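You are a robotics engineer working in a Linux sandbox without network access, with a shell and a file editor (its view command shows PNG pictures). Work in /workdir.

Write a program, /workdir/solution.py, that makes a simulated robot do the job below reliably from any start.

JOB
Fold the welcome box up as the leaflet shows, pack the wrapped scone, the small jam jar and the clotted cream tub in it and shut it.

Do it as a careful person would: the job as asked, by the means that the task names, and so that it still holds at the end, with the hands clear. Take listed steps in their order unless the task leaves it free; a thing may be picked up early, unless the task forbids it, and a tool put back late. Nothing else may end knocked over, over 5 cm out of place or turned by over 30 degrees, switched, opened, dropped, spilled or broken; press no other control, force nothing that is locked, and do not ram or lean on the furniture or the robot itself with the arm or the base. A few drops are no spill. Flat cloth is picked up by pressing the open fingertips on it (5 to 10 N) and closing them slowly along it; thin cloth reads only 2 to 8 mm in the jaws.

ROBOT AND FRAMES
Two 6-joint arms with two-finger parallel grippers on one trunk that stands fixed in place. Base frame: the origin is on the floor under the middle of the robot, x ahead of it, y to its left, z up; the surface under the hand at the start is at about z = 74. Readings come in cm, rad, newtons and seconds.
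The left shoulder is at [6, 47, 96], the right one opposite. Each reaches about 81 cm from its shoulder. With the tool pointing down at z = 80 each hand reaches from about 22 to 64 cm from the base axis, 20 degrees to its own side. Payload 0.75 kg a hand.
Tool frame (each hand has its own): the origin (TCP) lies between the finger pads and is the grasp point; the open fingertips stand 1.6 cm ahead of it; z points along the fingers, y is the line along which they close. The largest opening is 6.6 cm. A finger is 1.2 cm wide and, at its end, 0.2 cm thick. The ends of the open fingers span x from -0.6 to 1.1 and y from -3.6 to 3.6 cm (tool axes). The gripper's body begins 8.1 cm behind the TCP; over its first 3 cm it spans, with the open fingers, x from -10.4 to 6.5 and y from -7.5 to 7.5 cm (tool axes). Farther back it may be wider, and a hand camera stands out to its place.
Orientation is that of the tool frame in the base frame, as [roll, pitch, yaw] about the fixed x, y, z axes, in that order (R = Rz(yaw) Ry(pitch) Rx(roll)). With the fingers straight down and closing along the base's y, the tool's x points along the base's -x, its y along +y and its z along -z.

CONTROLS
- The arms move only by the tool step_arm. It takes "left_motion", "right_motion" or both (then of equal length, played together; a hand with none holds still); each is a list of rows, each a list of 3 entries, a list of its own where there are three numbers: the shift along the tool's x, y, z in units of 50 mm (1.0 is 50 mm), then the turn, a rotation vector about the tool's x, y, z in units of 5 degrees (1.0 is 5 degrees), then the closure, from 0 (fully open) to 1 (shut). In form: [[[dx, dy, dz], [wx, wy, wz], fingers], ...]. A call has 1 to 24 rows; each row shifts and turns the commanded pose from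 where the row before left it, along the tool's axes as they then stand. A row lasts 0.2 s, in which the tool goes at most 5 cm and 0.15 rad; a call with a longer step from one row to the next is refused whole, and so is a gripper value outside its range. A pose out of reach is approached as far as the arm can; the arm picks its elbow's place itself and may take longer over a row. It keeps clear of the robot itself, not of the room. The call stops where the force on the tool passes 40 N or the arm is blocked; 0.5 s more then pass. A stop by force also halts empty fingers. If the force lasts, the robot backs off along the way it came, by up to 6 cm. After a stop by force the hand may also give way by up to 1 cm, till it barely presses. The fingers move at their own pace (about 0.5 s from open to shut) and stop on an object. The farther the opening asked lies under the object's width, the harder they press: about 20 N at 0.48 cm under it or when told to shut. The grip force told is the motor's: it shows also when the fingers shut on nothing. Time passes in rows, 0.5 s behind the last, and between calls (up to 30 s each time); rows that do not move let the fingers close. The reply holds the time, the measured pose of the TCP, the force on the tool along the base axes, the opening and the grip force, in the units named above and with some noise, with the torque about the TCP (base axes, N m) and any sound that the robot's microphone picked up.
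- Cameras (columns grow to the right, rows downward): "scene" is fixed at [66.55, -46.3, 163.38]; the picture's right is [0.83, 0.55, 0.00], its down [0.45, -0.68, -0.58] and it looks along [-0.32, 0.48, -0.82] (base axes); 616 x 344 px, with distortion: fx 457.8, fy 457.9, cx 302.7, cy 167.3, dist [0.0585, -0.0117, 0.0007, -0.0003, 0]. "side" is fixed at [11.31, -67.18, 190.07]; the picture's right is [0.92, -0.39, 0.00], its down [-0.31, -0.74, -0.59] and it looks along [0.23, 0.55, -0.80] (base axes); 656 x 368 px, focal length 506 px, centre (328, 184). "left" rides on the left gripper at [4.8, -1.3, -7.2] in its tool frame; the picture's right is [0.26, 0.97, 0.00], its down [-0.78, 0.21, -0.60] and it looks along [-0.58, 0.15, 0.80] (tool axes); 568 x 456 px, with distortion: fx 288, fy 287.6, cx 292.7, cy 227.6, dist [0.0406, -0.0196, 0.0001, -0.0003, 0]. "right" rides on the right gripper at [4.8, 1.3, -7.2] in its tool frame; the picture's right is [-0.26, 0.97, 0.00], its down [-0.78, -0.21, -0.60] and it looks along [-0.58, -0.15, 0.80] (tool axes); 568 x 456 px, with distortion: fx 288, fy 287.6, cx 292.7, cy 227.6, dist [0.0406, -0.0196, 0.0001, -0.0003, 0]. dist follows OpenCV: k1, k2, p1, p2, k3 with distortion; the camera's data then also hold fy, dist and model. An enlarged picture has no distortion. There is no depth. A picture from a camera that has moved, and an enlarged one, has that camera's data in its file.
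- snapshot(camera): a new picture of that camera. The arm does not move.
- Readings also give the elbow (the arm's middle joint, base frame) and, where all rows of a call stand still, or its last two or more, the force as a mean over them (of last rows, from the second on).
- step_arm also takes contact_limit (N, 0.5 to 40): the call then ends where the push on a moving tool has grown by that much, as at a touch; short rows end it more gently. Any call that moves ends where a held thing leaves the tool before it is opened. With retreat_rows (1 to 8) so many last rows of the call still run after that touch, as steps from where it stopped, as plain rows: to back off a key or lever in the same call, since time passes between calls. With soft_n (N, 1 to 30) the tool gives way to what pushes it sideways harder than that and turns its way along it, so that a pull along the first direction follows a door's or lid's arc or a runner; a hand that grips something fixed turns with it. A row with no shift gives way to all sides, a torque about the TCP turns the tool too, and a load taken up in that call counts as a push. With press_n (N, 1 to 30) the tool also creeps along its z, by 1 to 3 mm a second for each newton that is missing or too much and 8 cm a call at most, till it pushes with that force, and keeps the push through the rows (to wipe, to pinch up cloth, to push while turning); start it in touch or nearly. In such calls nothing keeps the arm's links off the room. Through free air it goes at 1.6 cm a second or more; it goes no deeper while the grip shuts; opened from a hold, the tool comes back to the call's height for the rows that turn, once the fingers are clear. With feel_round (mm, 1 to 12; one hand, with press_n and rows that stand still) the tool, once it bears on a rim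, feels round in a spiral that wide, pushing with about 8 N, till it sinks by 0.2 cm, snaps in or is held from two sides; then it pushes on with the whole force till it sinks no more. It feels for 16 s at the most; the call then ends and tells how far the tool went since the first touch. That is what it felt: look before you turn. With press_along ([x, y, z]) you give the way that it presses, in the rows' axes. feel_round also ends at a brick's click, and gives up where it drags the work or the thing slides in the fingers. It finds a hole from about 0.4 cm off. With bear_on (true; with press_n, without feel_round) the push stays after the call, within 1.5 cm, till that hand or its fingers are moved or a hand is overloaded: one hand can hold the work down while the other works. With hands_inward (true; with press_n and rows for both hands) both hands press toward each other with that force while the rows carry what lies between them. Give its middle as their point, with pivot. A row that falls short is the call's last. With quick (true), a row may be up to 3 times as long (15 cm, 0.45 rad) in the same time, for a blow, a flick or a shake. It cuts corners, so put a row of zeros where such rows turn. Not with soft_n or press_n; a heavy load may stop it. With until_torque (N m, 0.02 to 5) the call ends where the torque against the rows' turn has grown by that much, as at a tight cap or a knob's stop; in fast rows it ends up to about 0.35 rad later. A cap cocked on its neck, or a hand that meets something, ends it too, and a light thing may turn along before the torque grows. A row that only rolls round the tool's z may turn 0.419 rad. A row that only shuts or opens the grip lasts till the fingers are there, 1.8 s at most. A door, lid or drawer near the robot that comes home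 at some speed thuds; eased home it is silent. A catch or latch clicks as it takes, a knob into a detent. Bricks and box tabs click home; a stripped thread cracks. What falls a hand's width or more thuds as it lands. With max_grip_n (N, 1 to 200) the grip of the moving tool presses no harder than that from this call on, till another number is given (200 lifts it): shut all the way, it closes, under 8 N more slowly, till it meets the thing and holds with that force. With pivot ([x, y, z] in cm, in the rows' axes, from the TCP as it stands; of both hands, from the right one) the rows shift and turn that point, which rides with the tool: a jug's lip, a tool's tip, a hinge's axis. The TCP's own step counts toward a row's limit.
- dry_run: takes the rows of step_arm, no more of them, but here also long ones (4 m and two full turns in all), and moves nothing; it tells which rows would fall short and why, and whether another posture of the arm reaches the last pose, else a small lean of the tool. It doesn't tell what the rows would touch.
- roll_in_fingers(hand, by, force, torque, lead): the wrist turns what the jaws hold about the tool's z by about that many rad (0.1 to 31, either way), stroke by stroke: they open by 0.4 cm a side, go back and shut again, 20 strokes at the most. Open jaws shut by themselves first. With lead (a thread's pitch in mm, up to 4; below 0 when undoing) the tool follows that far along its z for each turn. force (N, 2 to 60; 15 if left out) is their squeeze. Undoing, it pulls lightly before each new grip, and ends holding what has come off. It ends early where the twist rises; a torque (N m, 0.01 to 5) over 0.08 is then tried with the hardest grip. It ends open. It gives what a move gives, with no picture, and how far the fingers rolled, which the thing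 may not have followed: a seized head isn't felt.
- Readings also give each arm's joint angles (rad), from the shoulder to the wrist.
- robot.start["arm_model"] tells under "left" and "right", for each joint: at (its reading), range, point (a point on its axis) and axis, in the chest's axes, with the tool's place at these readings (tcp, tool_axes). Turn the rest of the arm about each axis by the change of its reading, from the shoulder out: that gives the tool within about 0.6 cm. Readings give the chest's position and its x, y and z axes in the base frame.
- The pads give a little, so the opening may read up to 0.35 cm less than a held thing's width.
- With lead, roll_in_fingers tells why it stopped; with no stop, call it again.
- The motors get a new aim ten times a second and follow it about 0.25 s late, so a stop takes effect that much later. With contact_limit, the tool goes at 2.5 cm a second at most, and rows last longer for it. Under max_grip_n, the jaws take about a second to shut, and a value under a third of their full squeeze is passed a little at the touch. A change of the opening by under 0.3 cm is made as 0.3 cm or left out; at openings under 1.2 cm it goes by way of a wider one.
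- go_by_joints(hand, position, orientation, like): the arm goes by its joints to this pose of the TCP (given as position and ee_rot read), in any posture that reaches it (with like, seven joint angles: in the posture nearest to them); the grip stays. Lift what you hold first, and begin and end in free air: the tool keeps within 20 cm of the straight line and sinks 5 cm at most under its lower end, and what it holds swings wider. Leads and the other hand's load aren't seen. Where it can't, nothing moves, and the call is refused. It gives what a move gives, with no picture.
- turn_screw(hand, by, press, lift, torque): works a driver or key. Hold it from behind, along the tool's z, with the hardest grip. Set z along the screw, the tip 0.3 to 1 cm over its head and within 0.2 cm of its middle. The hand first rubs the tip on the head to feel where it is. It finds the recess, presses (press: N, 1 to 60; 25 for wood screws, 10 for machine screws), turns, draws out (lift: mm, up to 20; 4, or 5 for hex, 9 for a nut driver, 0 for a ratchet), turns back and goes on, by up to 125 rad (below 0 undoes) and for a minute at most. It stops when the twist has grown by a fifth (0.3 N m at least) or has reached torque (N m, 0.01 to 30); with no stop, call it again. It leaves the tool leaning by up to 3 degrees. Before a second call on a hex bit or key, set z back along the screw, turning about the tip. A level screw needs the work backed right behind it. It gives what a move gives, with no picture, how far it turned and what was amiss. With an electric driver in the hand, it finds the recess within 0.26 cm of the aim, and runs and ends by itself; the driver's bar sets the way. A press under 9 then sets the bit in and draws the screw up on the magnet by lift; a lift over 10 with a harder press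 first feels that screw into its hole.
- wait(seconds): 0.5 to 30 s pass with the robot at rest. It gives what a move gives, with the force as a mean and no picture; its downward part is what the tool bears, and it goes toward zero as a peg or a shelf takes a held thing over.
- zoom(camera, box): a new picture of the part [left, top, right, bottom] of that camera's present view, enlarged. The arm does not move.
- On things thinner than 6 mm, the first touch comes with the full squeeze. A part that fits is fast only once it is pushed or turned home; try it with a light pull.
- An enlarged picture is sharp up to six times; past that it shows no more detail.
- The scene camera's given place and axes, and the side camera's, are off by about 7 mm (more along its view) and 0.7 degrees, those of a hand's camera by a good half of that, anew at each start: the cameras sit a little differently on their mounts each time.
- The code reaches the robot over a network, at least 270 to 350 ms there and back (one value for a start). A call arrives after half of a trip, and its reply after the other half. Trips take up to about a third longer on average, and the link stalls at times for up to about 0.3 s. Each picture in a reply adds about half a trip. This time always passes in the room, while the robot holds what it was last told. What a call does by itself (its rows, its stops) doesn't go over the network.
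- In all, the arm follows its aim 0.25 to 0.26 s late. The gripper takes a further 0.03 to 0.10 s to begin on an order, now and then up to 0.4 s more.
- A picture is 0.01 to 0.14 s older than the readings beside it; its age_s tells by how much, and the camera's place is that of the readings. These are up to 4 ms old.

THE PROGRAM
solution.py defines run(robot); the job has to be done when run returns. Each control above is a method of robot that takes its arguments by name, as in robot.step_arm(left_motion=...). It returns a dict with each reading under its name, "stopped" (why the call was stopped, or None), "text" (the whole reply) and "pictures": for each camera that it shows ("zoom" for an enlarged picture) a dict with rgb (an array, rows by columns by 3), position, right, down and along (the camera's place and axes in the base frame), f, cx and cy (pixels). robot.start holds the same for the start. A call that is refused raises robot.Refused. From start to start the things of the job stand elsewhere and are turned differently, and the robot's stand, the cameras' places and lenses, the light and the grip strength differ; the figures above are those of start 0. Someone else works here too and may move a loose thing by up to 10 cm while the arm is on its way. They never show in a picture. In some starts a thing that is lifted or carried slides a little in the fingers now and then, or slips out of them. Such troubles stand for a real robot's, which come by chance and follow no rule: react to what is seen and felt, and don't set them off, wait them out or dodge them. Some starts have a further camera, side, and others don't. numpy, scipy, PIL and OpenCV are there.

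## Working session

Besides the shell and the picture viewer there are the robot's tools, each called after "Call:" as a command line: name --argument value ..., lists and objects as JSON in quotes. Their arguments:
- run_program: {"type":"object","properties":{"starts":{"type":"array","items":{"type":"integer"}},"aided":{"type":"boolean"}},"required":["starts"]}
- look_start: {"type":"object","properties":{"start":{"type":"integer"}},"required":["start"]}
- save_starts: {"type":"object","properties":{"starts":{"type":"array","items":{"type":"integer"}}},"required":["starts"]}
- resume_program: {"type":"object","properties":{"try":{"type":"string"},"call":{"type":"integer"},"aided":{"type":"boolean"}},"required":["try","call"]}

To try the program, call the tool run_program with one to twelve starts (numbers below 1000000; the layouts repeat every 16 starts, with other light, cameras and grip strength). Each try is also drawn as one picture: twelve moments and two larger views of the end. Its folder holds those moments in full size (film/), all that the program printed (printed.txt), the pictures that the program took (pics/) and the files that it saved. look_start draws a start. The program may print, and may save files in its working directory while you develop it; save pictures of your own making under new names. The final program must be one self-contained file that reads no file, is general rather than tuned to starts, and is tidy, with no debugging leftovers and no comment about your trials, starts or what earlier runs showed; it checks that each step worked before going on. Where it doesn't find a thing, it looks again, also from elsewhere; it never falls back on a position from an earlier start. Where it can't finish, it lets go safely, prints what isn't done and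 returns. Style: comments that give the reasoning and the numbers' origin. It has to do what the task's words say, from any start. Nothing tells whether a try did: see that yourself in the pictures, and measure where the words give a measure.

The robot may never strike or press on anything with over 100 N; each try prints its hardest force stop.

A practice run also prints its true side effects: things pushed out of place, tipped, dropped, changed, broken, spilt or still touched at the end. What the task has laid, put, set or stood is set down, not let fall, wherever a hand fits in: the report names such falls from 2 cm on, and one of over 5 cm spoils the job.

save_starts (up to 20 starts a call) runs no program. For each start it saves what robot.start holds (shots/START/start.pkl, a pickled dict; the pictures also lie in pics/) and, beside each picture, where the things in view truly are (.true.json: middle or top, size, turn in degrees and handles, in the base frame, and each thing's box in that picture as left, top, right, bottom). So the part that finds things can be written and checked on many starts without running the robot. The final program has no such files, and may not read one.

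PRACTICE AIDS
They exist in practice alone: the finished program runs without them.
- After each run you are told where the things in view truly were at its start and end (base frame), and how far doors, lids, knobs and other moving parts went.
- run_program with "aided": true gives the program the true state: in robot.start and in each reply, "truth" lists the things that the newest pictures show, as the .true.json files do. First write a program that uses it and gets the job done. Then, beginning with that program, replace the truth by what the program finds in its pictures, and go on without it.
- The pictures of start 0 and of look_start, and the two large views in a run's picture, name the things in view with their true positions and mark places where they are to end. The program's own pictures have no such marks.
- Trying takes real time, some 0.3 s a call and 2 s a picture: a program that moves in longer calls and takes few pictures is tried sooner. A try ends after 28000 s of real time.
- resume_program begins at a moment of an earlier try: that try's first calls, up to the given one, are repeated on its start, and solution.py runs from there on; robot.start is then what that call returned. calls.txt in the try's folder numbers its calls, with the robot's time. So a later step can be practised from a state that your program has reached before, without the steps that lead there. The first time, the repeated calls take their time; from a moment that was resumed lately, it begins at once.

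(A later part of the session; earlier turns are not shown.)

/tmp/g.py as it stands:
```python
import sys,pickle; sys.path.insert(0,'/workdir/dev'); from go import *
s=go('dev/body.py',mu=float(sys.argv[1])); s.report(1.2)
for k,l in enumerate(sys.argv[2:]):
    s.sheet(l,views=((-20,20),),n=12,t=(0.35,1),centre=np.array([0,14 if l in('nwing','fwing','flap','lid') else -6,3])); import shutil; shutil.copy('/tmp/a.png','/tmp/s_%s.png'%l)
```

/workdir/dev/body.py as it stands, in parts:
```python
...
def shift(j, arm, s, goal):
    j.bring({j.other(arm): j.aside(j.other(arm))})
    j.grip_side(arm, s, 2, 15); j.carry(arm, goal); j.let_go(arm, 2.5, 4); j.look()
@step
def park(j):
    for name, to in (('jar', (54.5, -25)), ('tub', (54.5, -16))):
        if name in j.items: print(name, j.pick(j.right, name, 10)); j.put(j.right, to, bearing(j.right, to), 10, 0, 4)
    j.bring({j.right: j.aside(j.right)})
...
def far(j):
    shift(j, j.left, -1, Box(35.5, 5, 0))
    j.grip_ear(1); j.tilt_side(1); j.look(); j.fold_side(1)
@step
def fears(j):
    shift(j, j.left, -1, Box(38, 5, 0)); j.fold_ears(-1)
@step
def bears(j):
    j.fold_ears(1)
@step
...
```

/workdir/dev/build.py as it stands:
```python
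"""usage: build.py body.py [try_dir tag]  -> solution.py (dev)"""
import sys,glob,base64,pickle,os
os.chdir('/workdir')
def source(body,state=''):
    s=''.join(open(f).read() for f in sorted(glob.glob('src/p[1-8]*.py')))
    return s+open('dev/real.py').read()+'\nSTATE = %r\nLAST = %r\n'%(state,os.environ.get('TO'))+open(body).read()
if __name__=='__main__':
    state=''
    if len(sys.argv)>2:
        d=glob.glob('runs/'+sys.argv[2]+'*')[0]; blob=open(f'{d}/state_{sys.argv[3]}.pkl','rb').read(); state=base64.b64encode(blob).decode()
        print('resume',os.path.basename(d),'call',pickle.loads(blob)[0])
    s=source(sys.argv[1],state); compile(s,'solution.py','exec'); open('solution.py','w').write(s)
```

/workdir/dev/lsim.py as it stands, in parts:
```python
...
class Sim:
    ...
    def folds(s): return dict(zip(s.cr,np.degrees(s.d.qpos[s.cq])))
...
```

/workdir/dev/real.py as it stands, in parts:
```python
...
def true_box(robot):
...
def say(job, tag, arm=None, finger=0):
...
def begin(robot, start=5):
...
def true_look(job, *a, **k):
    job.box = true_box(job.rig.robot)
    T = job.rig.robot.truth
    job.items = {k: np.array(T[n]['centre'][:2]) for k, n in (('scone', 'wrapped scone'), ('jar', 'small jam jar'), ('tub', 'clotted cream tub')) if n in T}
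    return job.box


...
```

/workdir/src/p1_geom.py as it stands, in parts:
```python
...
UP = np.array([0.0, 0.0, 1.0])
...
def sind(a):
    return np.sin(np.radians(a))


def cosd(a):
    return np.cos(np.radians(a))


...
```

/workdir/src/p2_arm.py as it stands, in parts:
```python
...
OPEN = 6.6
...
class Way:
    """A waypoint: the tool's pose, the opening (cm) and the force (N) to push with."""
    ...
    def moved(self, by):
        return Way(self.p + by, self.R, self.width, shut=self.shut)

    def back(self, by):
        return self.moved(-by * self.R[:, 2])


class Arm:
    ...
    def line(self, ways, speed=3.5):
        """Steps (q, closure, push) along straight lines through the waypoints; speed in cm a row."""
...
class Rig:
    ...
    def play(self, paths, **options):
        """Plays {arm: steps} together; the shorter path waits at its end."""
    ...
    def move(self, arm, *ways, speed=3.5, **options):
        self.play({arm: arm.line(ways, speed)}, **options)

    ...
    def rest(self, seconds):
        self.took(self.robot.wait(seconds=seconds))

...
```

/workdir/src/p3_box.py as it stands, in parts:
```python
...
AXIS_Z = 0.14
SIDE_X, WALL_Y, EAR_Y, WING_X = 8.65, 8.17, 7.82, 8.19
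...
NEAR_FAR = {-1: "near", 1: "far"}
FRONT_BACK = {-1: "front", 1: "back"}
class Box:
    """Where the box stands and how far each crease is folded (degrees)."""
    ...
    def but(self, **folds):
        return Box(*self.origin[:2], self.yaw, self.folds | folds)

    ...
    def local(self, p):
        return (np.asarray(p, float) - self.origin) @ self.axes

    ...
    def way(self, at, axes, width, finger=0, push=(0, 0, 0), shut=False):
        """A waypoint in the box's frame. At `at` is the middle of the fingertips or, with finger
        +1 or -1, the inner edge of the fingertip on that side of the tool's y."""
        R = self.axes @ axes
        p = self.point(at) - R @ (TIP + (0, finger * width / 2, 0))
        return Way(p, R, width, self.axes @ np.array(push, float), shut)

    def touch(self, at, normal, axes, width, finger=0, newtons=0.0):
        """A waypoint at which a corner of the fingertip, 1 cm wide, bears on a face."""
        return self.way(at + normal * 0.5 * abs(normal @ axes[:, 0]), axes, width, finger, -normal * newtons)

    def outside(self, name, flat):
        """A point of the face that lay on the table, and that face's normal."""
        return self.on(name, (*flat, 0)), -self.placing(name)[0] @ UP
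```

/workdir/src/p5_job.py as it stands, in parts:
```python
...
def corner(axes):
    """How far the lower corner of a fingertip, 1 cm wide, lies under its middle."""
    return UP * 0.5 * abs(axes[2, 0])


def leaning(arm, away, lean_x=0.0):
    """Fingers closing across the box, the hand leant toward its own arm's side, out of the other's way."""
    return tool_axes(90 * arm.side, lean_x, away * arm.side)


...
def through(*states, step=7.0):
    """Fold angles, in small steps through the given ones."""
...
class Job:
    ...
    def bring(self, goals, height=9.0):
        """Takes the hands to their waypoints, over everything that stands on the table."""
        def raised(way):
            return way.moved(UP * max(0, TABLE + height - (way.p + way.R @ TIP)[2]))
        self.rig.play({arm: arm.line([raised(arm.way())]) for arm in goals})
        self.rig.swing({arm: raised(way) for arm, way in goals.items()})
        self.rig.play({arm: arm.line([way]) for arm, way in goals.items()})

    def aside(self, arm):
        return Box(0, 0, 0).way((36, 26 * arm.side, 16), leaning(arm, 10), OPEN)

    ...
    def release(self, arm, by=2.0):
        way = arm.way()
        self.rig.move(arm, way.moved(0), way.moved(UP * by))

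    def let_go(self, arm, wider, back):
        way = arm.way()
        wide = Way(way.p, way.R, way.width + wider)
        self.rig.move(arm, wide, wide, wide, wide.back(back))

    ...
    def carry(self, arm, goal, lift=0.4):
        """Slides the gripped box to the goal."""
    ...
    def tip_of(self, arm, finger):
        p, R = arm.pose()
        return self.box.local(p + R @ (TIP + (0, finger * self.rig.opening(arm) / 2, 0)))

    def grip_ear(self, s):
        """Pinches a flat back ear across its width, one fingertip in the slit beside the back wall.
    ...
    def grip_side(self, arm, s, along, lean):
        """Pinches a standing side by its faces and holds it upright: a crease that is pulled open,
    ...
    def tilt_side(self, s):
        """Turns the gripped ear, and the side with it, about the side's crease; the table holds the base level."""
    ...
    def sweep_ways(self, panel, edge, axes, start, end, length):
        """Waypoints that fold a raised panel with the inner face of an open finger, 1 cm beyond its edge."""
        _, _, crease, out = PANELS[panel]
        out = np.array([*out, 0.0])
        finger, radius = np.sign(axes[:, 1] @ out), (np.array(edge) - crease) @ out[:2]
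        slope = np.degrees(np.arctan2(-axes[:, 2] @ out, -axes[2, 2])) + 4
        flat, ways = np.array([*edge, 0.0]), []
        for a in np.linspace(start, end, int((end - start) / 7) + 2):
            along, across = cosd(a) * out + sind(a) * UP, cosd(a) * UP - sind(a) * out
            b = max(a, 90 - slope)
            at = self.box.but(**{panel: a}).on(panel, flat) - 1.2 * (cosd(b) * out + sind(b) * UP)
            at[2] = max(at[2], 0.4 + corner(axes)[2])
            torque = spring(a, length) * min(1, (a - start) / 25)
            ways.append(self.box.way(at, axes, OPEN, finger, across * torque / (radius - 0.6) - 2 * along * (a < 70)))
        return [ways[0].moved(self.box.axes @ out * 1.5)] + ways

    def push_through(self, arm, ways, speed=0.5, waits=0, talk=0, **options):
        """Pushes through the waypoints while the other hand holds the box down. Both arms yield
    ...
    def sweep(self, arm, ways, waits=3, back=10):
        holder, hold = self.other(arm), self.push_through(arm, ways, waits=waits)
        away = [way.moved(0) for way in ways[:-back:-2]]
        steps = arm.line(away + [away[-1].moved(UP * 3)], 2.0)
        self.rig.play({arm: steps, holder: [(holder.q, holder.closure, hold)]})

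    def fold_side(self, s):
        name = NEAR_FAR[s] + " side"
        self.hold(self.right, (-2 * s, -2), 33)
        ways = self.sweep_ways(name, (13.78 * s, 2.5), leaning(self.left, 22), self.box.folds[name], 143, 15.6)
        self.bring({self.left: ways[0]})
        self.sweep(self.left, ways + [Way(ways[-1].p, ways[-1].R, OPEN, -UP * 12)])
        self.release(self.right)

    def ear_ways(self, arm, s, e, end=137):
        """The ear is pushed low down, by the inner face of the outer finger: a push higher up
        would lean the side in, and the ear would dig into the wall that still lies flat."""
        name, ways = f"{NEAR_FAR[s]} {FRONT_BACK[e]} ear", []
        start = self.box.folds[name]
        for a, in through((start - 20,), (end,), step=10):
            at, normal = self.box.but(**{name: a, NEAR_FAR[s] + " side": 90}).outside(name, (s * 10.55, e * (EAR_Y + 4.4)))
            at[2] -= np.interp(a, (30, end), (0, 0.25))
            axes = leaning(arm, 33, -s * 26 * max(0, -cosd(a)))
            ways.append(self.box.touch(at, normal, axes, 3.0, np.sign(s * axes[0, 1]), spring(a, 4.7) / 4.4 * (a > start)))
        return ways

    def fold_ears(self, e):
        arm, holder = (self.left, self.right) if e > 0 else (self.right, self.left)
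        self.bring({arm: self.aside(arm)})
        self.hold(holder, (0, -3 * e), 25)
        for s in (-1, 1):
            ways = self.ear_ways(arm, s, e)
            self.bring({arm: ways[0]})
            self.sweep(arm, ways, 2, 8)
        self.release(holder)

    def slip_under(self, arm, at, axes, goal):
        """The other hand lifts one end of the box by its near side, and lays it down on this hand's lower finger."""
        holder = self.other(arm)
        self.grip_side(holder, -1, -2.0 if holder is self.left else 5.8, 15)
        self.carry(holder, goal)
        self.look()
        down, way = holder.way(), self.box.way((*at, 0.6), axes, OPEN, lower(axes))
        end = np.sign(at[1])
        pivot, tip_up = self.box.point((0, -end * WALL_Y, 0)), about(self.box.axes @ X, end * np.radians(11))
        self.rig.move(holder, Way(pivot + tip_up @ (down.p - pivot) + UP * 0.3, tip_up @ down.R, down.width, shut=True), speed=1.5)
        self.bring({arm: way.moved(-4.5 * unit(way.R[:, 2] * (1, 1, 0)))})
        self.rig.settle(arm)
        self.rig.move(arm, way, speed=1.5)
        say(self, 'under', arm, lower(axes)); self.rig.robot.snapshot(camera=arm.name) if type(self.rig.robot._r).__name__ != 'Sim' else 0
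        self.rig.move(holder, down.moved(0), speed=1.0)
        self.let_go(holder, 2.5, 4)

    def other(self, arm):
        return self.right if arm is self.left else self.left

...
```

Call:
run_program --starts '[13]' --aided true

```text
start 13: the program ran to its end; ended at 160 s after 80 calls; force stops 0; side effects: cream tea box is still touched; picture: runs/049_start13/film.png
truly, at the start (base frame, cm): welcome box middle [36.5, 9.6, 74.1], turned 8.0 degrees; wrapped scone middle [56.1, -11.2, 75.5], turned 140.0 degrees; welcome box inside top [36.5, 9.8, 74.3], turned 8.0 degrees; small jam jar middle [37.9, -16.4, 75.6], turned 19.0 degrees; clotted cream tub middle [36.8, -26.2, 75.3], turned -172.0 degrees; welcome box left side middle [25.3, 8.0, 74.1], turned to -0.0 degrees (shut 90.0, open 0.0); welcome box front wall middle [38.1, -1.1, 74.1], turned to -0.0 degrees (shut 90.0, open 0.0); welcome box back wall middle [34.9, 20.3, 74.1], turned to -0.0 degrees (shut 90.0, open 0.0); welcome box wall top middle [38.5, -4.0, 74.1], turned to -0.0 degrees (shut 90.0, open 0.0); welcome box left front ear middle [26.9, -2.7, 74.1], turned to -0.0 degrees (shut 90.0, open 0.0); welcome box right side middle [47.7, 11.3, 74.1], turned to -0.0 degrees (shut 90.0, open 0.0); welcome box left back ear middle [23.7, 18.6, 74.1], turned to 0.0 degrees (shut 90.0, open 0.0); welcome box inner wall middle [38.9, -7.0, 74.1], turned to -0.0 degrees (shut 90.0, open 0.0); welcome box right front ear middle [49.2, 0.6, 74.1], turned to -0.0 degrees (shut 90.0, open 0.0); welcome box right back ear middle [46.1, 21.9, 74.1], turned to 0.0 degrees (shut 90.0, open 0.0); welcome box lid middle [33.4, 30.5, 74.1], turned to 0.0 degrees (shut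 90.0, open 0.0)
truly, at the end (base frame, cm): welcome box middle [39.9, 8.0, 74.1], turned 0.0 degrees; wrapped scone middle [56.1, -11.2, 75.5], turned 140.0 degrees; welcome box inside top [39.9, 8.1, 74.3], turned 0.0 degrees; small jam jar middle [37.9, -16.4, 75.6], turned 19.0 degrees; clotted cream tub middle [36.8, -26.2, 75.3], turned -172.0 degrees; welcome box left side middle [31.2, 7.9, 76.8], turned to 88.3 degrees (shut 90.0, open 0.0); welcome box front wall middle [40.0, -2.9, 74.2], turned to 0.0 degrees (shut 90.0, open 0.0); welcome box right side middle [51.3, 8.0, 74.2], turned to 1.1 degrees (shut 90.0, open 0.0); welcome box left back ear middle [30.3, 18.5, 76.8], turned to -16.3 degrees (shut 90.0, open 0.0); welcome box wall top middle [40.0, -5.9, 74.2], turned to -0.0 degrees (shut 90.0, open 0.0); welcome box right front ear middle [51.3, -2.7, 74.2], turned to 0.2 degrees (shut 90.0, open 0.0); welcome box back wall middle [39.9, 18.8, 74.1], turned to 0.0 degrees (shut 90.0, open 0.0); welcome box left front ear middle [30.5, -2.7, 76.8], turned to -16.4 degrees (shut 90.0, open 0.0); welcome box inner wall middle [40.1, -8.8, 74.2], turned to -0.0 degrees (shut 90.0, open 0.0); welcome box right back ear middle [51.2, 18.8, 74.2], turned to 0.4 degrees (shut 90.0, open 0.0); welcome box left lid wing middle [29.5, 29.3, 74.2], turned to 0.0 degrees (shut 90.0, open 0.0)
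truly, parts that move: welcome box left side turns from 90 (shut) to 0 (open) degrees: -0 at the start, -0 to 148.2 on the way, 88.3 at the end; welcome box front wall turns from 90 (shut) to 0 (open) degrees: -0 at the start, -0 to 0.3 on the way, 0 at the end; welcome box back wall turns from 90 (shut) to 0 (open) degrees: -0 at the start, -1.3 to -0 on the way, 0 at the end; welcome box wall top turns from 90 (shut) to 0 (open) degrees: -0 at the start, -0 to -0 on the way, -0 at the end; welcome box left front ear turns from 90 (shut) to 0 (open) degrees: -0 at the start, -33.8 to 0.3 on the way, -16.4 at the end; welcome box right side turns from 90 (shut) to 0 (open) degrees: -0 at the start, -0 to 1.4 on the way, 1.1 at the end; welcome box left back ear turns from 90 (shut) to 0 (open) degrees: 0 at the start, -33.8 to 0 on the way, -16.3 at the end; welcome box inner wall turns from 90 (shut) to 0 (open) degrees: -0 at the start, -0 to -0 on the way, -0 at the end
{'scone': array([ 56.1, -11.2]), 'jar': array([ 37.9, -16.4]), 'tub': array([ 36.8, -26.2])}
start  box(36.5 9.6 8.2 t0) 
missed tip[13.91, 9.45, 0.41] F[9, -6, 5] w5.00 box(36.1 9.5 8.8 t0) 
missed tip[13.88, 9.58, 0.4] F[8, -6, 4] w4.96 box(35.7 9.4 8.9 t0) 
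missed tip[13.82, 9.64, 0.4] F[8, -6, 6] w4.66 box(35.0 9.2 9.1 t0) 
missed tip[13.81, 9.65, 0.4] F[10, -8, 3] w4.92 box(34.7 9.1 9.1 t0) 
missed tip[13.9, 9.63, 0.39] F[10, -9, 3] w4.92 box(34.3 9.0 9.7 t0) 
tilted  box(39.7 8.0 0.9 t0) ns=23
pushed [0.6 0.  0.5] tip[-6.47, 2.47, 2.24] F[-12, 5, 15] w6.59 box(39.8 8.0 0.9 t0) ns=142 nfe=-16 nbe=-16
[held call 68 t=130]
N12 tip[-6.46, 2.47, 2.22] F[-10, 4, 15] w6.59 box(39.8 8.0 0.8 t0) ns=142 nfe=-17 nbe=-17
N18 tip[-6.5, 2.54, 2.13] F[0, -5, 18] w6.59 box(39.8 8.0 0.8 t0) ns=143 nfe=-19 nbe=-19
N24 tip[-6.58, 2.65, 1.92] F[-2, -4, 22] w6.59 box(39.8 8.0 0.8 t0) ns=146 nfe=-26 nbe=-26
N30 tip[-6.69, 2.76, 1.73] F[-3, -3, 27] w6.59 box(39.8 8.0 0.8 t0) ns=147 nfe=-29 nbe=-29
held  box(39.8 8.0 0.8 t0) ns=148 nfe=-34 nbe=-34
rest  box(39.9 8.0 0.2 t0) ns=88 nfe=-16 nbe=-16
```

```bash
cd /workdir
cat > /tmp/e1.py <<'EOF'
def run(robot):
    j = begin(robot, 13); true_look(j); s=-1; name='near side'; R=j.right
    j.release(R, 5)
    def press(a, n, off=0):
        at, normal = j.box.but(**{name: a}).outside(name, (s*(SIDE_X+4.4), -3.5))
        return j.box.touch(at + UP*0.3 + normal*off, normal, leaning(R, 30), 2.0, np.sign(-s*leaning(R,30)[0,1]), n)
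    j.rig.move(R, press(142,0,2)); j.rig.move(R, press(142,0), speed=0.8)
    for a,n in ((144,5),(147,10),(150,14),(153,18),(156,22)):
        try:
            j.rig.move(R, press(a,n), speed=0.5); j.rig.rest(2); say(j, 'N%d' % n, R, np.sign(-s*leaning(R,30)[0,1]))
        except Stopped: break
        if true_box(j.rig.robot).folds[name] > 155: break
    j.rig.rest(4); say(j,'held')
    j.release(j.left, 5); j.rig.move(j.left, j.left.way().moved(-3*X))
    j.rig.move(R, press(130,0), press(110,0), press(90,0), press(80,0,1), speed=1); j.release(R,4); j.rig.rest(2); say(j,'rest')
EOF
python3 dev/build.py /tmp/e1.py 049 held
```

```text
resume 049_start13 call 68
```

Call:
resume_program --try "049_start13" --call 68 --aided true

```text
start 13: the program ran to its end; ended at 167 s after 17 calls; force stops 0; side effects: none; picture: runs/050_start13/film.png
truly, at the start (base frame, cm): welcome box middle [36.5, 9.6, 74.1], turned 8.0 degrees; wrapped scone middle [56.1, -11.2, 75.5], turned 140.0 degrees; welcome box inside top [36.5, 9.8, 74.3], turned 8.0 degrees; small jam jar middle [37.9, -16.4, 75.6], turned 19.0 degrees; clotted cream tub middle [36.8, -26.2, 75.3], turned -172.0 degrees; welcome box left side middle [25.3, 8.0, 74.1], turned to -0.0 degrees (shut 90.0, open 0.0); welcome box front wall middle [38.1, -1.1, 74.1], turned to -0.0 degrees (shut 90.0, open 0.0); welcome box back wall middle [34.9, 20.3, 74.1], turned to -0.0 degrees (shut 90.0, open 0.0); welcome box wall top middle [38.5, -4.0, 74.1], turned to -0.0 degrees (shut 90.0, open 0.0); welcome box left front ear middle [26.9, -2.7, 74.1], turned to -0.0 degrees (shut 90.0, open 0.0); welcome box right side middle [47.7, 11.3, 74.1], turned to -0.0 degrees (shut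 90.0, open 0.0); welcome box left back ear middle [23.7, 18.6, 74.1], turned to 0.0 degrees (shut 90.0, open 0.0); welcome box inner wall middle [38.9, -7.0, 74.1], turned to -0.0 degrees (shut 90.0, open 0.0); welcome box right front ear middle [49.2, 0.6, 74.1], turned to -0.0 degrees (shut 90.0, open 0.0); welcome box right back ear middle [46.1, 21.9, 74.1], turned to 0.0 degrees (shut 90.0, open 0.0); welcome box lid middle [33.4, 30.5, 74.1], turned to 0.0 degrees (shut 90.0, open 0.0)
truly, at the end (base frame, cm): welcome box middle [41.1, 7.6, 74.2], turned 2.0 degrees; wrapped scone middle [56.1, -11.2, 75.5], turned 140.0 degrees; welcome box inside top [41.1, 7.7, 74.3], turned 2.0 degrees; small jam jar middle [37.9, -16.4, 75.6], turned 19.0 degrees; clotted cream tub middle [36.8, -26.2, 75.3], turned -172.0 degrees; welcome box left side middle [32.7, 7.3, 76.8], turned to 96.8 degrees (shut 90.0, open 0.0); welcome box left back ear middle [30.4, 17.2, 77.0], turned to -43.0 degrees (shut 90.0, open 0.0); welcome box left front ear middle [31.1, -2.8, 77.0], turned to -42.8 degrees (shut 90.0, open 0.0); welcome box back wall middle [40.7, 18.4, 74.2], turned to -0.0 degrees (shut 90.0, open 0.0); welcome box front wall middle [41.5, -3.3, 74.2], turned to 0.1 degrees (shut 90.0, open 0.0); welcome box wall top middle [41.6, -6.2, 74.2], turned to -0.0 degrees (shut 90.0, open 0.0); welcome box left lid wing middle [30.1, 28.6, 74.2], turned to 0.0 degrees (shut 90.0, open 0.0); welcome box lid middle [40.3, 28.7, 74.1], turned to 0.0 degrees (shut 90.0, open 0.0); welcome box right side middle [52.4, 8.0, 74.2], turned to 1.1 degrees (shut 90.0, open 0.0); welcome box inner wall middle [41.7, -9.2, 74.2], turned to -0.0 degrees (shut 90.0, open 0.0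); welcome box right back ear middle [52.0, 18.7, 74.2], turned to 0.4 degrees (shut 90.0, open 0.0)
truly, parts that move: welcome box left side turns from 90 (shut) to 0 (open) degrees: -0 at the start, -0 to 161.8 on the way, 96.8 at the end; welcome box front wall turns from 90 (shut) to 0 (open) degrees: -0 at the start, -0 to 0.3 on the way, 0.1 at the end; welcome box back wall turns from 90 (shut) to 0 (open) degrees: -0 at the start, -1.3 to -0 on the way, -0 at the end; welcome box wall top turns from 90 (shut) to 0 (open) degrees: -0 at the start, -0 to -0 on the way, -0 at the end; welcome box left front ear turns from 90 (shut) to 0 (open) degrees: -0 at the start, -76 to 0.3 on the way, -42.8 at the end; welcome box right side turns from 90 (shut) to 0 (open) degrees: -0 at the start, -0 to 1.4 on the way, 1.1 at the end; welcome box left back ear turns from 90 (shut) to 0 (open) degrees: 0 at the start, -76.3 to 0 on the way, -43 at the end; welcome box inner wall turns from 90 (shut) to 0 (open) degrees: -0 at the start, -0 to -0 on the way, -0 at the end
N5 tip[-5.25, -3.16, 3.36] F[-8, -3, 6] w2.00 box(39.9 8.0 0.9 t0) ns=146 nfe=-22 nbe=-22
N10 tip[-5.08, -3.19, 3.18] F[-7, -1, 10] w2.00 box(39.9 8.0 0.9 t0) ns=149 nfe=-28 nbe=-28
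N14 tip[-4.87, -3.28, 2.84] F[-7, 0, 13] w2.00 box(40.0 8.0 1.0 t0) ns=153 nfe=-46 nbe=-46
N18 tip[-4.61, -3.28, 2.31] F[-4, 3, 14] w2.00 box(40.5 7.6 1.0 t0) ns=161 nfe=-73 nbe=-74
held  box(40.5 7.6 1.0 t0) ns=162 nfe=-75 nbe=-76
rest  box(41.1 7.6 2.0 t0) ns=97 nfe=-43 nbe=-43
```

```bash
cd /workdir
python3 - <<'EOF'
p='src/p5_job.py'; s=open(p).read()
a=s.index('    def fold_side(self, s):'); b=s.index('    def slip_under(')
s=s[:a]+'''    def fold_side(self, s):
        """From 140 degrees on, the ears' lower corners meet the base. It takes some 80 N cm to get past that."""
        arm, name, axes = self.left, NEAR_FAR[s] + " side", leaning(self.left, 22)
        self.hold(self.right, (-2 * s, -2), 33)
        ways = self.sweep_ways(name, (13.78 * s, 2.5), axes, self.box.folds[name], 140, 15.6)
        self.bring({arm: ways[0]})
        start, finger = self.right.tip(), np.sign(s * axes[0, 1])
        hold = self.push_through(arm, ways)
        for newtons in np.arange(8, 29, 2.5):
            tip = self.tip_of(arm, finger) - self.box.local(self.right.tip()) * (1, 1, 0) + self.box.local(start) * (1, 1, 0) - corner(axes)
            inward, up = SIDE_X - s * tip[0], tip[2] - AXIS_Z
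            angle = 180 - np.degrees(np.arctan2(up, inward) - AXIS_Z / np.hypot(up, inward))
            say(self, 'press %.0f %.1f' % (newtons, angle), arm, finger)
            if angle > 152.5:
                break
            normal = self.box.axes @ (s * sind(angle) * X - cosd(angle) * UP)
            last = arm.way()
            self.rig.play({arm: arm.line([Way(last.p, last.R, OPEN, -normal * newtons)]),
                           self.right: [(self.right.q, self.right.closure, hold + normal * (1, 1, 0) * newtons * 0.3)]})
        self.rig.rest(6)
        say(self, 'held', arm, finger)
        self.retreat(arm, ways, hold)
        self.release(self.right)

    def ear_ways(self, arm, s, e, end=150):
        """The ear is pushed by the outer finger, which goes round it: first its face, then its edge, then its back."""
        name, ways = f"{NEAR_FAR[s]} {FRONT_BACK[e]} ear", []
        start = self.box.folds[name]
        for a, in through((start - 20,), (end,), step=10):
            at, normal = self.box.but(**{name: a, NEAR_FAR[s] + " side": 90}).outside(name, (s * 10.9, e * (EAR_Y + 4.4)))
            axes = leaning(arm, 33, -s * 26 * max(0, -cosd(a)))
            ways.append(self.box.touch(at, normal, axes, 3.0, np.sign(s * axes[0, 1]), 0.7 * (a > start)))
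        return ways

    def fold_ear(self, s, e):
        """The other hand holds the side upright, for the ear's push would lean it in at first and out later."""
        arm, holder = (self.left, self.right) if e > 0 else (self.right, self.left)
        self.bring({arm: self.aside(arm)})
        self.grip_side(holder, s, -3.0 * e, 22)
        self.look()
        goal = Box(37.7 - 1.8 * s, 3, 0)
        if np.linalg.norm(goal.origin - self.box.origin) > 1.2 or abs(self.box.yaw) > 3:
            self.carry(holder, goal)
        self.bear_down(holder)
        ways = self.ear_ways(arm, s, e)
        self.bring({arm: ways[0]})
        self.sweep(arm, ways, 2, 8)
        self.let_go(holder, 2.5, 4)

    def bear_down(self, arm, newtons=10):
        way = arm.way()
        self.rig.move(arm, Way(way.p, way.R, way.width, -UP * newtons, True))
        self.look()

'''+s[b:]
s=s.replace('''        holder, hold = self.other(arm), self.push_through(arm, ways, waits=waits)
        away = [way.moved(0) for way in ways[:-back:-2]]
        steps = arm.line(away + [away[-1].moved(UP * 3)], 2.0)
        self.rig.play({arm: steps, holder: [(holder.q, holder.closure, hold)]})
''','''        self.retreat(arm, ways, self.push_through(arm, ways, waits=waits), back)

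    def retreat(self, arm, ways, hold, back=10):
        holder, away = self.other(arm), [way.moved(0) for way in ways[:-back:-2]]
        steps = arm.line(away + [away[-1].moved(UP * 3)], 2.0)
        self.rig.play({arm: steps, holder: [(holder.q, holder.closure, hold)]})
''')
s=s.replace("- 1.2 * (cosd(b) * out + sind(b) * UP)","- 1.0 * (cosd(b) * out + sind(b) * UP)")
open(p,'w').write(s)
p='dev/body.py'; s=open(p).read()
s=s.replace("    shift(j, j.left, -1, Box(38, 5, 0)); j.fold_ears(-1)","    j.fold_ear(1,-1); j.look(); j.fold_ear(1,1)").replace("    j.fold_ears(1)","    j.fold_ear(-1,1); j.look(); j.fold_ear(-1,-1)")
open(p,'w').write(s)
EOF
TO=bears python3 /tmp/g.py 1.5 2>&1 | cut -c1-170 | tail -50
```

```text
END park  box(44.8 3.0 -6.0 ) 
pushed [ 0.3  0.1 -0.2] tip[-6.05, 2.35, 3.14] F[-26, 17, 19] w6.66 box(40.4 4.9 -0.2 ) ns=134 nfe=-11 nbe=-11
press 8 136.0 tip[-6.05, 2.35, 3.14] F[-26, 17, 19] w6.66 box(40.4 4.9 -0.2 ) ns=134 nfe=-11 nbe=-11
press 10 135.7 tip[-6.06, 2.34, 3.15] F[-12, 4, 2] w6.66 box(40.4 4.9 -0.2 ) ns=134 nfe=-11 nbe=-11
press 13 136.9 tip[-6.01, 2.32, 3.09] F[-26, 16, 20] w6.67 box(40.4 4.9 -0.3 ) ns=135 nfe=-12 nbe=-13
press 16 137.8 tip[-5.98, 2.32, 3.05] F[-22, 10, 21] w6.67 box(40.4 4.9 -0.3 ) ns=136 nfe=-13 nbe=-14
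press 18 138.8 tip[-5.94, 2.32, 3.0] F[-17, 4, 23] w6.67 box(40.4 4.9 -0.3 ) ns=137 nfe=-15 nbe=-16
press 20 139.8 tip[-5.9, 2.34, 2.95] F[-12, -3, 24] w6.67 box(40.4 4.9 -0.3 ) ns=138 nfe=-17 nbe=-18
press 23 141.1 tip[-5.85, 2.36, 2.9] F[-13, -3, 25] w6.67 box(40.4 4.9 -0.4 ) ns=139 nfe=-19 nbe=-21
press 26 142.6 tip[-5.8, 2.37, 2.82] F[-13, -3, 26] w6.67 box(40.4 4.9 -0.4 ) ns=140 nfe=-22 nbe=-25
press 28 144.7 tip[-5.72, 2.41, 2.71] F[-14, -3, 27] w6.67 box(40.5 4.9 -0.4 ) ns=142 nfe=-30 nbe=-35
held tip[-5.62, 2.5, 2.54] F[-13, -4, 28] w6.67 box(40.5 4.9 -0.5 ) ns=145 nfe=-44 nbe=-46
END near  box(40.5 4.9 -0.5 ) ns=85
pushed [-0.4 -0.1 -0.1] tip[-0.36, 2.49, 2.99] F[17, -8, 14] w6.66 box(34.3 4.9 1.8 ) ns=85 fs=132 ffe=-8 fbe=-9
press 8 134.3 tip[6.3, 2.45, 3.11] F[17, -8, 14] w6.66 box(34.3 4.9 1.8 ) ns=85 fs=132 ffe=-8 fbe=-9
press 10 132.0 tip[6.4, 2.43, 3.23] F[18, -8, -3] w6.66 box(34.3 4.9 1.8 ) ns=85 fs=130 ffe=-7 fbe=-8
press 13 135.5 tip[6.21, 2.44, 3.11] F[15, -4, 14] w6.66 box(34.3 4.9 1.8 ) ns=85 fs=133 ffe=-9 fbe=-9
press 16 137.0 tip[6.12, 2.44, 3.07] F[15, -3, 16] w6.67 box(34.3 4.9 1.9 ) ns=85 fs=134 ffe=-10 fbe=-11
press 18 138.4 tip[6.04, 2.45, 3.02] F[15, -2, 18] w6.67 box(34.3 4.9 1.9 ) ns=85 fs=136 ffe=-12 fbe=-13
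press 20 139.8 tip[5.97, 2.45, 2.97] F[16, -2, 20] w6.67 box(34.3 4.9 1.9 ) ns=85 fs=137 ffe=-15 fbe=-16
press 23 141.5 tip[5.89, 2.44, 2.9] F[16, -2, 22] w6.68 box(34.2 4.9 1.9 ) ns=85 fs=139 ffe=-18 fbe=-19
press 26 144.0 tip[5.78, 2.45, 2.77] F[17, -2, 24] w6.68 box(34.2 4.9 2.0 ) ns=85 fs=141 ffe=-24 fbe=-28
press 28 148.3 tip[5.59, 2.44, 2.56] F[17, -2, 25] w6.68 box(34.2 4.9 2.0 ) ns=85 fs=145 ffe=-43 fbe=-46
held tip[5.48, 2.45, 2.41] F[15, -3, 28] w6.67 box(34.2 4.9 2.1 ) ns=85 fs=148 ffe=-52 fbe=-54
END far  box(34.1 5.0 2.4 ) ns=85 fs=87
pushed [-0.2  0.3  0.2] tip[3.55, -4.23, 1.2] F[-8, -13, -5] w2.98 box(35.6 3.5 -1.8 ) ns=85 fs=89 ffe=152
pushed [-0.2 -0.4  0.2] tip[3.65, 4.27, 1.19] F[-5, 7, -11] w2.98 box(35.5 3.0 1.2 ) ns=85 fs=89 ffe=89 fbe=153
END fears  box(35.7 3.0 -0.1 ) ns=85 fs=87 ffe=89 fbe=90
pushed [-0.1 -0.3  0.2] tip[-3.57, 4.27, 1.23] F[20, -11, -10] w2.98 box(39.8 2.5 -0.5 ) ns=88 nbe=151 fs=87 ffe=89 fbe=89
pushed [-0.2  0.4  0.3] tip[-3.47, -4.28, 1.2] F[4, 0, -10] w2.98 box(39.9 3.2 1.0 ) ns=88 nfe=150 nbe=89 fs=87 ffe=89 fbe=89
END bears  box(39.7 3.0 0.2 ) ns=85 nfe=88 nbe=89 fs=87 ffe=89 fbe=89
sim 235 s real 16 s
  park:  || GAPS  
  near: left finger1 | table 18N, left finger1 | near back ear 8N, back | left finger-1 10N, left finger-1 | near back ear 13N, left finger-1 | table 6N, base | right fin
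  far: left finger1 | near side 6N, left finger-1 | near side 5N, left finger1 | table 16N, far back ear | left finger1 10N, back | left finger-1 11N, far back ear | left
  fears: far side | left finger-1 8N, far side | left finger1 6N, far front ear | right finger1 4N, far side | right finger1 9N, far side | right finger-1 6N, far back ea
  bears: near side | right finger1 7N, near side | right finger-1 9N, left finger1 | near back ear 3N, left finger1 | near side 9N, left finger-1 | near side 7N, near fro
```

```bash
cd /workdir; python3 - <<'EOF'
p='src/p5_job.py'; s=open(p).read()
a=s.index('        ways = self.sweep_ways(name, (13.78 * s, 2.5), axes'); b=s.index('        self.rig.rest(6)\n')
s=s[:a]+'''        ways = self.sweep_ways(name, (13.78 * s, 2.5), axes, self.box.folds[name], 138, 15.6)
        self.bring({arm: ways[0]})
        start, finger = self.right.tip(), np.sign(s * axes[0, 1])
        hold = self.push_through(arm, ways)
        for newtons in np.arange(13, 31, 2.5):
            tip = self.tip_of(arm, finger) - (self.right.tip() - start) @ self.box.axes * (1, 1, 0) - corner(axes)
            inward, up = SIDE_X - s * tip[0], tip[2] - AXIS_Z
            angle = 180 - np.degrees(np.arctan2(up, inward) - AXIS_Z / np.hypot(up, inward))
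            say(self, 'press %.0f %.1f' % (newtons, angle), arm, finger)
            if angle > 152.5:
                break
            last, down = arm.way(), self.box.axes @ (-s * 0.25 * X - UP)
            arm.closure = 0
            self.rig.play({arm: arm.line([Way(last.p + 0.12 * (down - s * 0.3 * self.box.axes @ X), last.R, OPEN, down * newtons)]),
                           self.right: [(self.right.q, self.right.closure, hold - down * (1, 1, 0) * newtons * 0.5)]})
'''+s[b:]
s=s.replace("            arm.closure = 0\n","")
open(p,'w').write(s)
EOF
TO=front python3 dev/build.py dev/body.py 041 near
```

```text
resume 041_start5 call 23
```

Call:
resume_program --try "041_start5" --call 23 --aided true

```text
start 5: the program crashed; ended at 76 s after 16 calls; force stops 0; side effects: none; picture: runs/051_start5/film.png
truly, at the start (base frame, cm): welcome box middle [44.8, 3.0, 74.1], turned -6.0 degrees; wrapped scone middle [61.6, -16.2, 75.5], turned 135.0 degrees; welcome box inside top [44.8, 3.2, 74.3], turned -6.0 degrees; small jam jar middle [44.7, -21.6, 75.6], turned 63.0 degrees; clotted cream tub middle [38.3, -30.2, 75.3], turned -17.0 degrees; welcome box left side middle [33.6, 4.3, 74.1], turned to -0.0 degrees (shut 90.0, open 0.0); welcome box left back ear middle [34.8, 15.0, 74.1], turned to 0.0 degrees (shut 90.0, open 0.0); welcome box back wall middle [46.0, 13.8, 74.1], turned to -0.0 degrees (shut 90.0, open 0.0); welcome box left front ear middle [32.4, -6.4, 74.1], turned to -0.0 degrees (shut 90.0, open 0.0); welcome box front wall middle [43.6, -7.7, 74.1], turned to -0.0 degrees (shut 90.0, open 0.0); welcome box inner wall middle [43.0, -13.6, 74.1], turned to -0.0 degrees (shut 90.0, open 0.0); welcome box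 left lid wing middle [37.0, 25.5, 74.1], turned to 0.0 degrees (shut 90.0, open 0.0); welcome box wall top middle [43.3, -10.7, 74.1], turned to -0.0 degrees (shut 90.0, open 0.0); welcome box lid middle [47.2, 24.0, 74.1], turned to 0.0 degrees (shut 90.0, open 0.0); welcome box right side middle [56.1, 1.8, 74.1], turned to -0.0 degrees (shut 90.0, open 0.0); welcome box right back ear middle [57.2, 12.5, 74.1], turned to 0.0 degrees (shut 90.0, open 0.0)
truly, at the end (base frame, cm): welcome box middle [39.1, 5.1, 74.2], turned 0.0 degrees; wrapped scone middle [61.6, -16.2, 75.5], turned 135.0 degrees; welcome box inside top [39.1, 5.2, 74.3], turned 0.0 degrees; small jam jar middle [54.7, -24.9, 75.6], turned 53.0 degrees; clotted cream tub middle [54.3, -15.9, 75.3], turned -12.0 degrees; welcome box left back ear middle [27.7, 15.8, 74.2], turned to -0.0 degrees (shut 90.0, open 0.0); welcome box left side middle [27.8, 5.0, 74.2], turned to 0.0 degrees (shut 90.0, open 0.0); welcome box back wall middle [39.0, 15.9, 74.2], turned to -0.0 degrees (shut 90.0, open 0.0); welcome box left lid wing middle [28.7, 26.5, 74.2], turned to 0.0 degrees (shut 90.0, open 0.0); welcome box lid middle [39.0, 26.2, 74.2], turned to 0.0 degrees (shut 90.0, open 0.0); welcome box left front ear middle [27.8, -5.7, 74.2], turned to 0.1 degrees (shut 90.0, open 0.0); welcome box right back ear middle [50.3, 15.9, 74.2], turned to 0.0 degrees (shut 90.0, open 0.0); welcome box inner wall middle [39.2, -11.7, 74.2], turned to -0.0 degrees (shut 90.0, open 0.0); welcome box front wall middle [39.1, -5.8, 74.2], turned to 0.0 degrees (shut 90.0, open 0.0); welcome box lid flap middle [38.9, 36.0, 74.1], turned to 0.0 degrees (shut 90.0, open 0.0); welcome box right lid wing middle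 [49.2, 26.6, 74.2], turned to 0.0 degrees (shut 90.0, open 0.0)
truly, parts that move: welcome box left side turns from 90 (shut) to 0 (open) degrees: -0 at the start, -0 to -0 on the way, 0 at the end; welcome box left back ear turns from 90 (shut) to 0 (open) degrees: 0 at the start, 0 to 0 on the way, -0 at the end; welcome box back wall turns from 90 (shut) to 0 (open) degrees: -0 at the start, -0 to -0 on the way, -0 at the end; welcome box left front ear turns from 90 (shut) to 0 (open) degrees: -0 at the start, -0 to 0.1 on the way, 0.1 at the end; welcome box front wall turns from 90 (shut) to 0 (open) degrees: -0 at the start, -0 to -0 on the way, 0 at the end; welcome box inner wall turns from 90 (shut) to 0 (open) degrees: -0 at the start, -0 to -0 on the way, -0 at the end; welcome box left lid wing turns from 90 (shut) to 0 (open) degrees: 0 at the start, 0 to 0 on the way, 0 at the end; welcome box wall top turns from 90 (shut) to 0 (open) degrees: -0 at the start, -0 to -0 on the way, -0 at the end
[near call 23 t=46]
missed tip[-13.28, 9.45, 0.28] F[-10, 9, 12] w4.85 box(44.9 3.0 -6.2 t0) 
   STOP stopped in row 4 (left hand): the held thing left the tool; the commanded pose is now the measured one
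Traceback (most recent call last):
  File "solution.py", line 933, in run
    true_look(j); j.at = f.__name__; mark(j, j.at); f(j); say(j, 'END ' + j.at)
                                                    ~^^^
  File "solution.py", line 900, in near
    j.grip_ear(-1); j.carry(j.left, Box(39, 5, 0)); j.look(); j.tilt_side(-1); j.look(); j.fold_side(-1)
                                                              ~~~~~~~~~~~^^^^
  File "solution.py", line 561, in tilt_side
    self.rig.move(self.left, *ways, speed=0.6)
    ~~~~~~~~~~~~~^^^^^^^^^^^^^^^^^^^^^^^^^^^^^
  File "solution.py", line 287, in move
    self.play({arm: arm.line(ways, speed)}, **options)
    ~~~~~~~~~^^^^^^^^^^^^^^^^^^^^^^^^^^^^^^^^^^^^^^^^^
  File "solution.py", line 280, in play
    raise Stopped(reply["stopped"])
<run_path>.Stopped: stopped in row 4 (left hand): the held thing left the tool; the commanded pose is now the measured one
```

```bash
cd /workdir; python3 - <<'EOF'
p='dev/body.py'; s=open(p).read()
s=s.replace('''    j.grip_ear(-1); j.carry(j.left, Box(39, 5, 0)); j.look(); j.tilt_side(-1); j.look(); j.fold_side(-1)''','''    lift(j, -1, Box(39, 5, 0)); j.fold_side(-1)''')
s=s.replace('''    j.grip_ear(1); j.tilt_side(1); j.look(); j.fold_side(1)''','''    lift(j, 1, None); j.fold_side(1)''')
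s=s.replace('''@step
def park''','''def lift(j, s, goal):
    for k in range(4):
        try:
            j.grip_ear(s); say(j, 'gripped', j.left, 1); say(j, 'gripped', j.left, -1)
            if goal and np.linalg.norm(goal.origin - j.box.origin) > 1: j.carry(j.left, goal); j.look(); say(j, 'carried', j.left, 1)
            j.tilt_side(s); j.look(); return
        except Stopped:
            j.left.width = 5.0; j.let_go(j.left, 0.5, 3); j.look()
@step
def park''')
open(p,'w').write(s)
EOF
TO=front python3 dev/build.py dev/body.py 041 near
```

```text
resume 041_start5 call 23
```

Call:
resume_program --try "041_start5" --call 23 --aided true

```text
start 5: the program crashed; ended at 343 s after 142 calls; force stops 1, the hardest at 40 N; side effects: cream tea box left side is still touched; cream tea box left back ear is still touched; picture: runs/052_start5/film.png
truly, at the start (base frame, cm): welcome box middle [44.8, 3.0, 74.1], turned -6.0 degrees; wrapped scone middle [61.6, -16.2, 75.5], turned 135.0 degrees; welcome box inside top [44.8, 3.2, 74.3], turned -6.0 degrees; small jam jar middle [44.7, -21.6, 75.6], turned 63.0 degrees; clotted cream tub middle [38.3, -30.2, 75.3], turned -17.0 degrees; welcome box left side middle [33.6, 4.3, 74.1], turned to -0.0 degrees (shut 90.0, open 0.0); welcome box left back ear middle [34.8, 15.0, 74.1], turned to 0.0 degrees (shut 90.0, open 0.0); welcome box back wall middle [46.0, 13.8, 74.1], turned to -0.0 degrees (shut 90.0, open 0.0); welcome box left front ear middle [32.4, -6.4, 74.1], turned to -0.0 degrees (shut 90.0, open 0.0); welcome box front wall middle [43.6, -7.7, 74.1], turned to -0.0 degrees (shut 90.0, open 0.0); welcome box inner wall middle [43.0, -13.6, 74.1], turned to -0.0 degrees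 (shut 90.0, open 0.0); welcome box left lid wing middle [37.0, 25.5, 74.1], turned to 0.0 degrees (shut 90.0, open 0.0); welcome box wall top middle [43.3, -10.7, 74.1], turned to -0.0 degrees (shut 90.0, open 0.0); welcome box lid middle [47.2, 24.0, 74.1], turned to 0.0 degrees (shut 90.0, open 0.0); welcome box right side middle [56.1, 1.8, 74.1], turned to -0.0 degrees (shut 90.0, open 0.0); welcome box right back ear middle [57.2, 12.5, 74.1], turned to 0.0 degrees (shut 90.0, open 0.0)
truly, at the end (base frame, cm): welcome box middle [39.4, 2.9, 74.2], turned 0.0 degrees; wrapped scone middle [61.6, -16.2, 75.5], turned 135.0 degrees; welcome box inside top [39.4, 3.1, 74.3], turned 0.0 degrees; small jam jar middle [54.7, -24.9, 75.6], turned 53.0 degrees; clotted cream tub middle [54.3, -15.9, 75.3], turned -12.0 degrees; welcome box left back ear middle [28.4, 12.4, 76.8], turned to -54.9 degrees (shut 90.0, open 0.0); welcome box left side middle [30.8, 2.9, 76.8], turned to 89.5 degrees (shut 90.0, open 0.0); welcome box left front ear middle [28.8, -7.1, 76.8], turned to -42.2 degrees (shut 90.0, open 0.0); welcome box front wall middle [39.5, -7.9, 74.2], turned to 0.2 degrees (shut 90.0, open 0.0); welcome box back wall middle [39.4, 13.7, 74.2], turned to 0.0 degrees (shut 90.0, open 0.0); welcome box left lid wing middle [29.2, 24.4, 74.2], turned to 0.4 degrees (shut 90.0, open 0.0); welcome box wall top middle [39.5, -10.9, 74.2], turned to -0.0 degrees (shut 90.0, open 0.0); welcome box right front ear middle [45.2, -5.0, 76.8], turned to 88.8 degrees (shut 90.0, open 0.0); welcome box inner wall middle [39.5, -13.9, 74.2], turned to -0.0 degrees (shut 90.0, open 0.0); welcome box lid middle [39.4, 24.0, 74.2], turned to -0.0 degrees (shut 90.0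, open 0.0); welcome box right back ear middle [45.2, 10.8, 76.8], turned to 88.2 degrees (shut 90.0, open 0.0)
truly, parts that move: welcome box left side turns from 90 (shut) to 0 (open) degrees: -0 at the start, -0.2 to 160.3 on the way, 89.5 at the end; welcome box left back ear turns from 90 (shut) to 0 (open) degrees: 0 at the start, -76.1 to 0 on the way, -54.9 at the end; welcome box back wall turns from 90 (shut) to 0 (open) degrees: -0 at the start, -0.9 to 0.2 on the way, 0 at the end; welcome box left front ear turns from 90 (shut) to 0 (open) degrees: -0 at the start, -76.2 to 0.2 on the way, -42.2 at the end; welcome box front wall turns from 90 (shut) to 0 (open) degrees: -0 at the start, -0 to 0.5 on the way, 0.2 at the end; welcome box inner wall turns from 90 (shut) to 0 (open) degrees: -0 at the start, -0 to -0 on the way, -0 at the end; welcome box left lid wing turns from 90 (shut) to 0 (open) degrees: 0 at the start, 0 to 0.4 on the way, 0.4 at the end; welcome box wall top turns from 90 (shut) to 0 (open) degrees: -0 at the start, -0 to -0 on the way, -0 at the end
6.56 box(35.0 5.5 3.0 t0) ns=89 nfe=-42 nbe=-42 fs=138 ffe=-7 fbe=-7
press 16 144.8 tip[5.89, 2.49, 2.68] F[3, -5, 11] w6.50 box(35.0 5.5 3.0 t0) ns=89 nfe=-42 nbe=-42 fs=140 ffe=-11 fbe=-11
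press 18 147.2 tip[5.79, 2.51, 2.54] F[4, -3, 14] w6.52 box(35.0 5.5 3.0 t0) ns=89 nfe=-42 nbe=-42 fs=142 ffe=-15 fbe=-15
press 20 148.3 tip[5.75, 2.51, 2.48] F[7, -4, 16] w6.58 box(35.0 5.5 3.0 t0) ns=89 nfe=-42 nbe=-42 fs=144 ffe=-20 fbe=-20
press 23 151.7 tip[5.61, 2.52, 2.29] F[7, -3, 19] w6.58 box(35.0 5.5 3.0 t0) ns=89 nfe=-42 nbe=-42 fs=147 ffe=-28 fbe=-28
press 26 154.0 tip[5.52, 2.51, 2.17] F[5, -2, 21] w6.58 box(35.0 5.5 3.0 t0) ns=89 nfe=-42 nbe=-42 fs=149 ffe=-36 fbe=-36
held tip[5.16, 2.42, 1.54] F[7, -5, 17] w6.60 box(35.0 5.6 3.3 t0) ns=89 nfe=-42 nbe=-42 fs=160 ffe=-77 fbe=-77
END far  box(35.0 5.6 3.3 t0) ns=89 nfe=-42 nbe=-42 fs=95 ffe=-42 fbe=-42
[fears call 104 t=227]
pushed [-0.   0.1 -0. ] tip[3.27, -4.16, 1.31] F[2, 3, -4] w2.88 box(35.8 3.2 -0.2 t0) ns=89 nfe=-42 nbe~-42 fs=91 ffe=151 fbe=-42
pushed [-0.1 -0.1 -0.1] tip[3.3, 4.22, 1.27] F[-5, 5, 5] w3.00 box(35.6 3.0 -0.3 t0) ns=89 nfe~-42 nbe=-42 fs=90 ffe=89 fbe=152
END fears  box(35.6 3.0 -0.3 t0) ns=89 nfe~-42 nbe=-42 fs=89 ffe=89 fbe=88
[bears call 151 t=319]
   STOP stopped in row 2 (left hand): the force on the tool passed its limit at 40 N (the readings are from after the stop); the commanded pose is now the measured one
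Traceback (most recent call last):
  File "solution.py", line 941, in run
    true_look(j); j.at = f.__name__; mark(j, j.at); f(j); say(j, 'END ' + j.at)
                                                    ~^^^
  File "solution.py", line 918, in bears
    j.fold_ear(-1,1); j.look(); j.fold_ear(-1,-1)
    ~~~~~~~~~~^^^^^^
  File "solution.py", line 654, in fold_ear
    self.bring({arm: ways[0]})
    ~~~~~~~~~~^^^^^^^^^^^^^^^^
  File "solution.py", line 474, in bring
    self.rig.play({arm: arm.line([way]) for arm, way in goals.items()})
    ~~~~~~~~~~~~~^^^^^^^^^^^^^^^^^^^^^^^^^^^^^^^^^^^^^^^^^^^^^^^^^^^^^^
  File "solution.py", line 280, in play
    raise Stopped(reply["stopped"])
<run_path>.Stopped: stopped in row 2 (left hand): the force on the tool passed its limit at 40 N (the readings are from after the stop); the commanded pose is now the measured one
```

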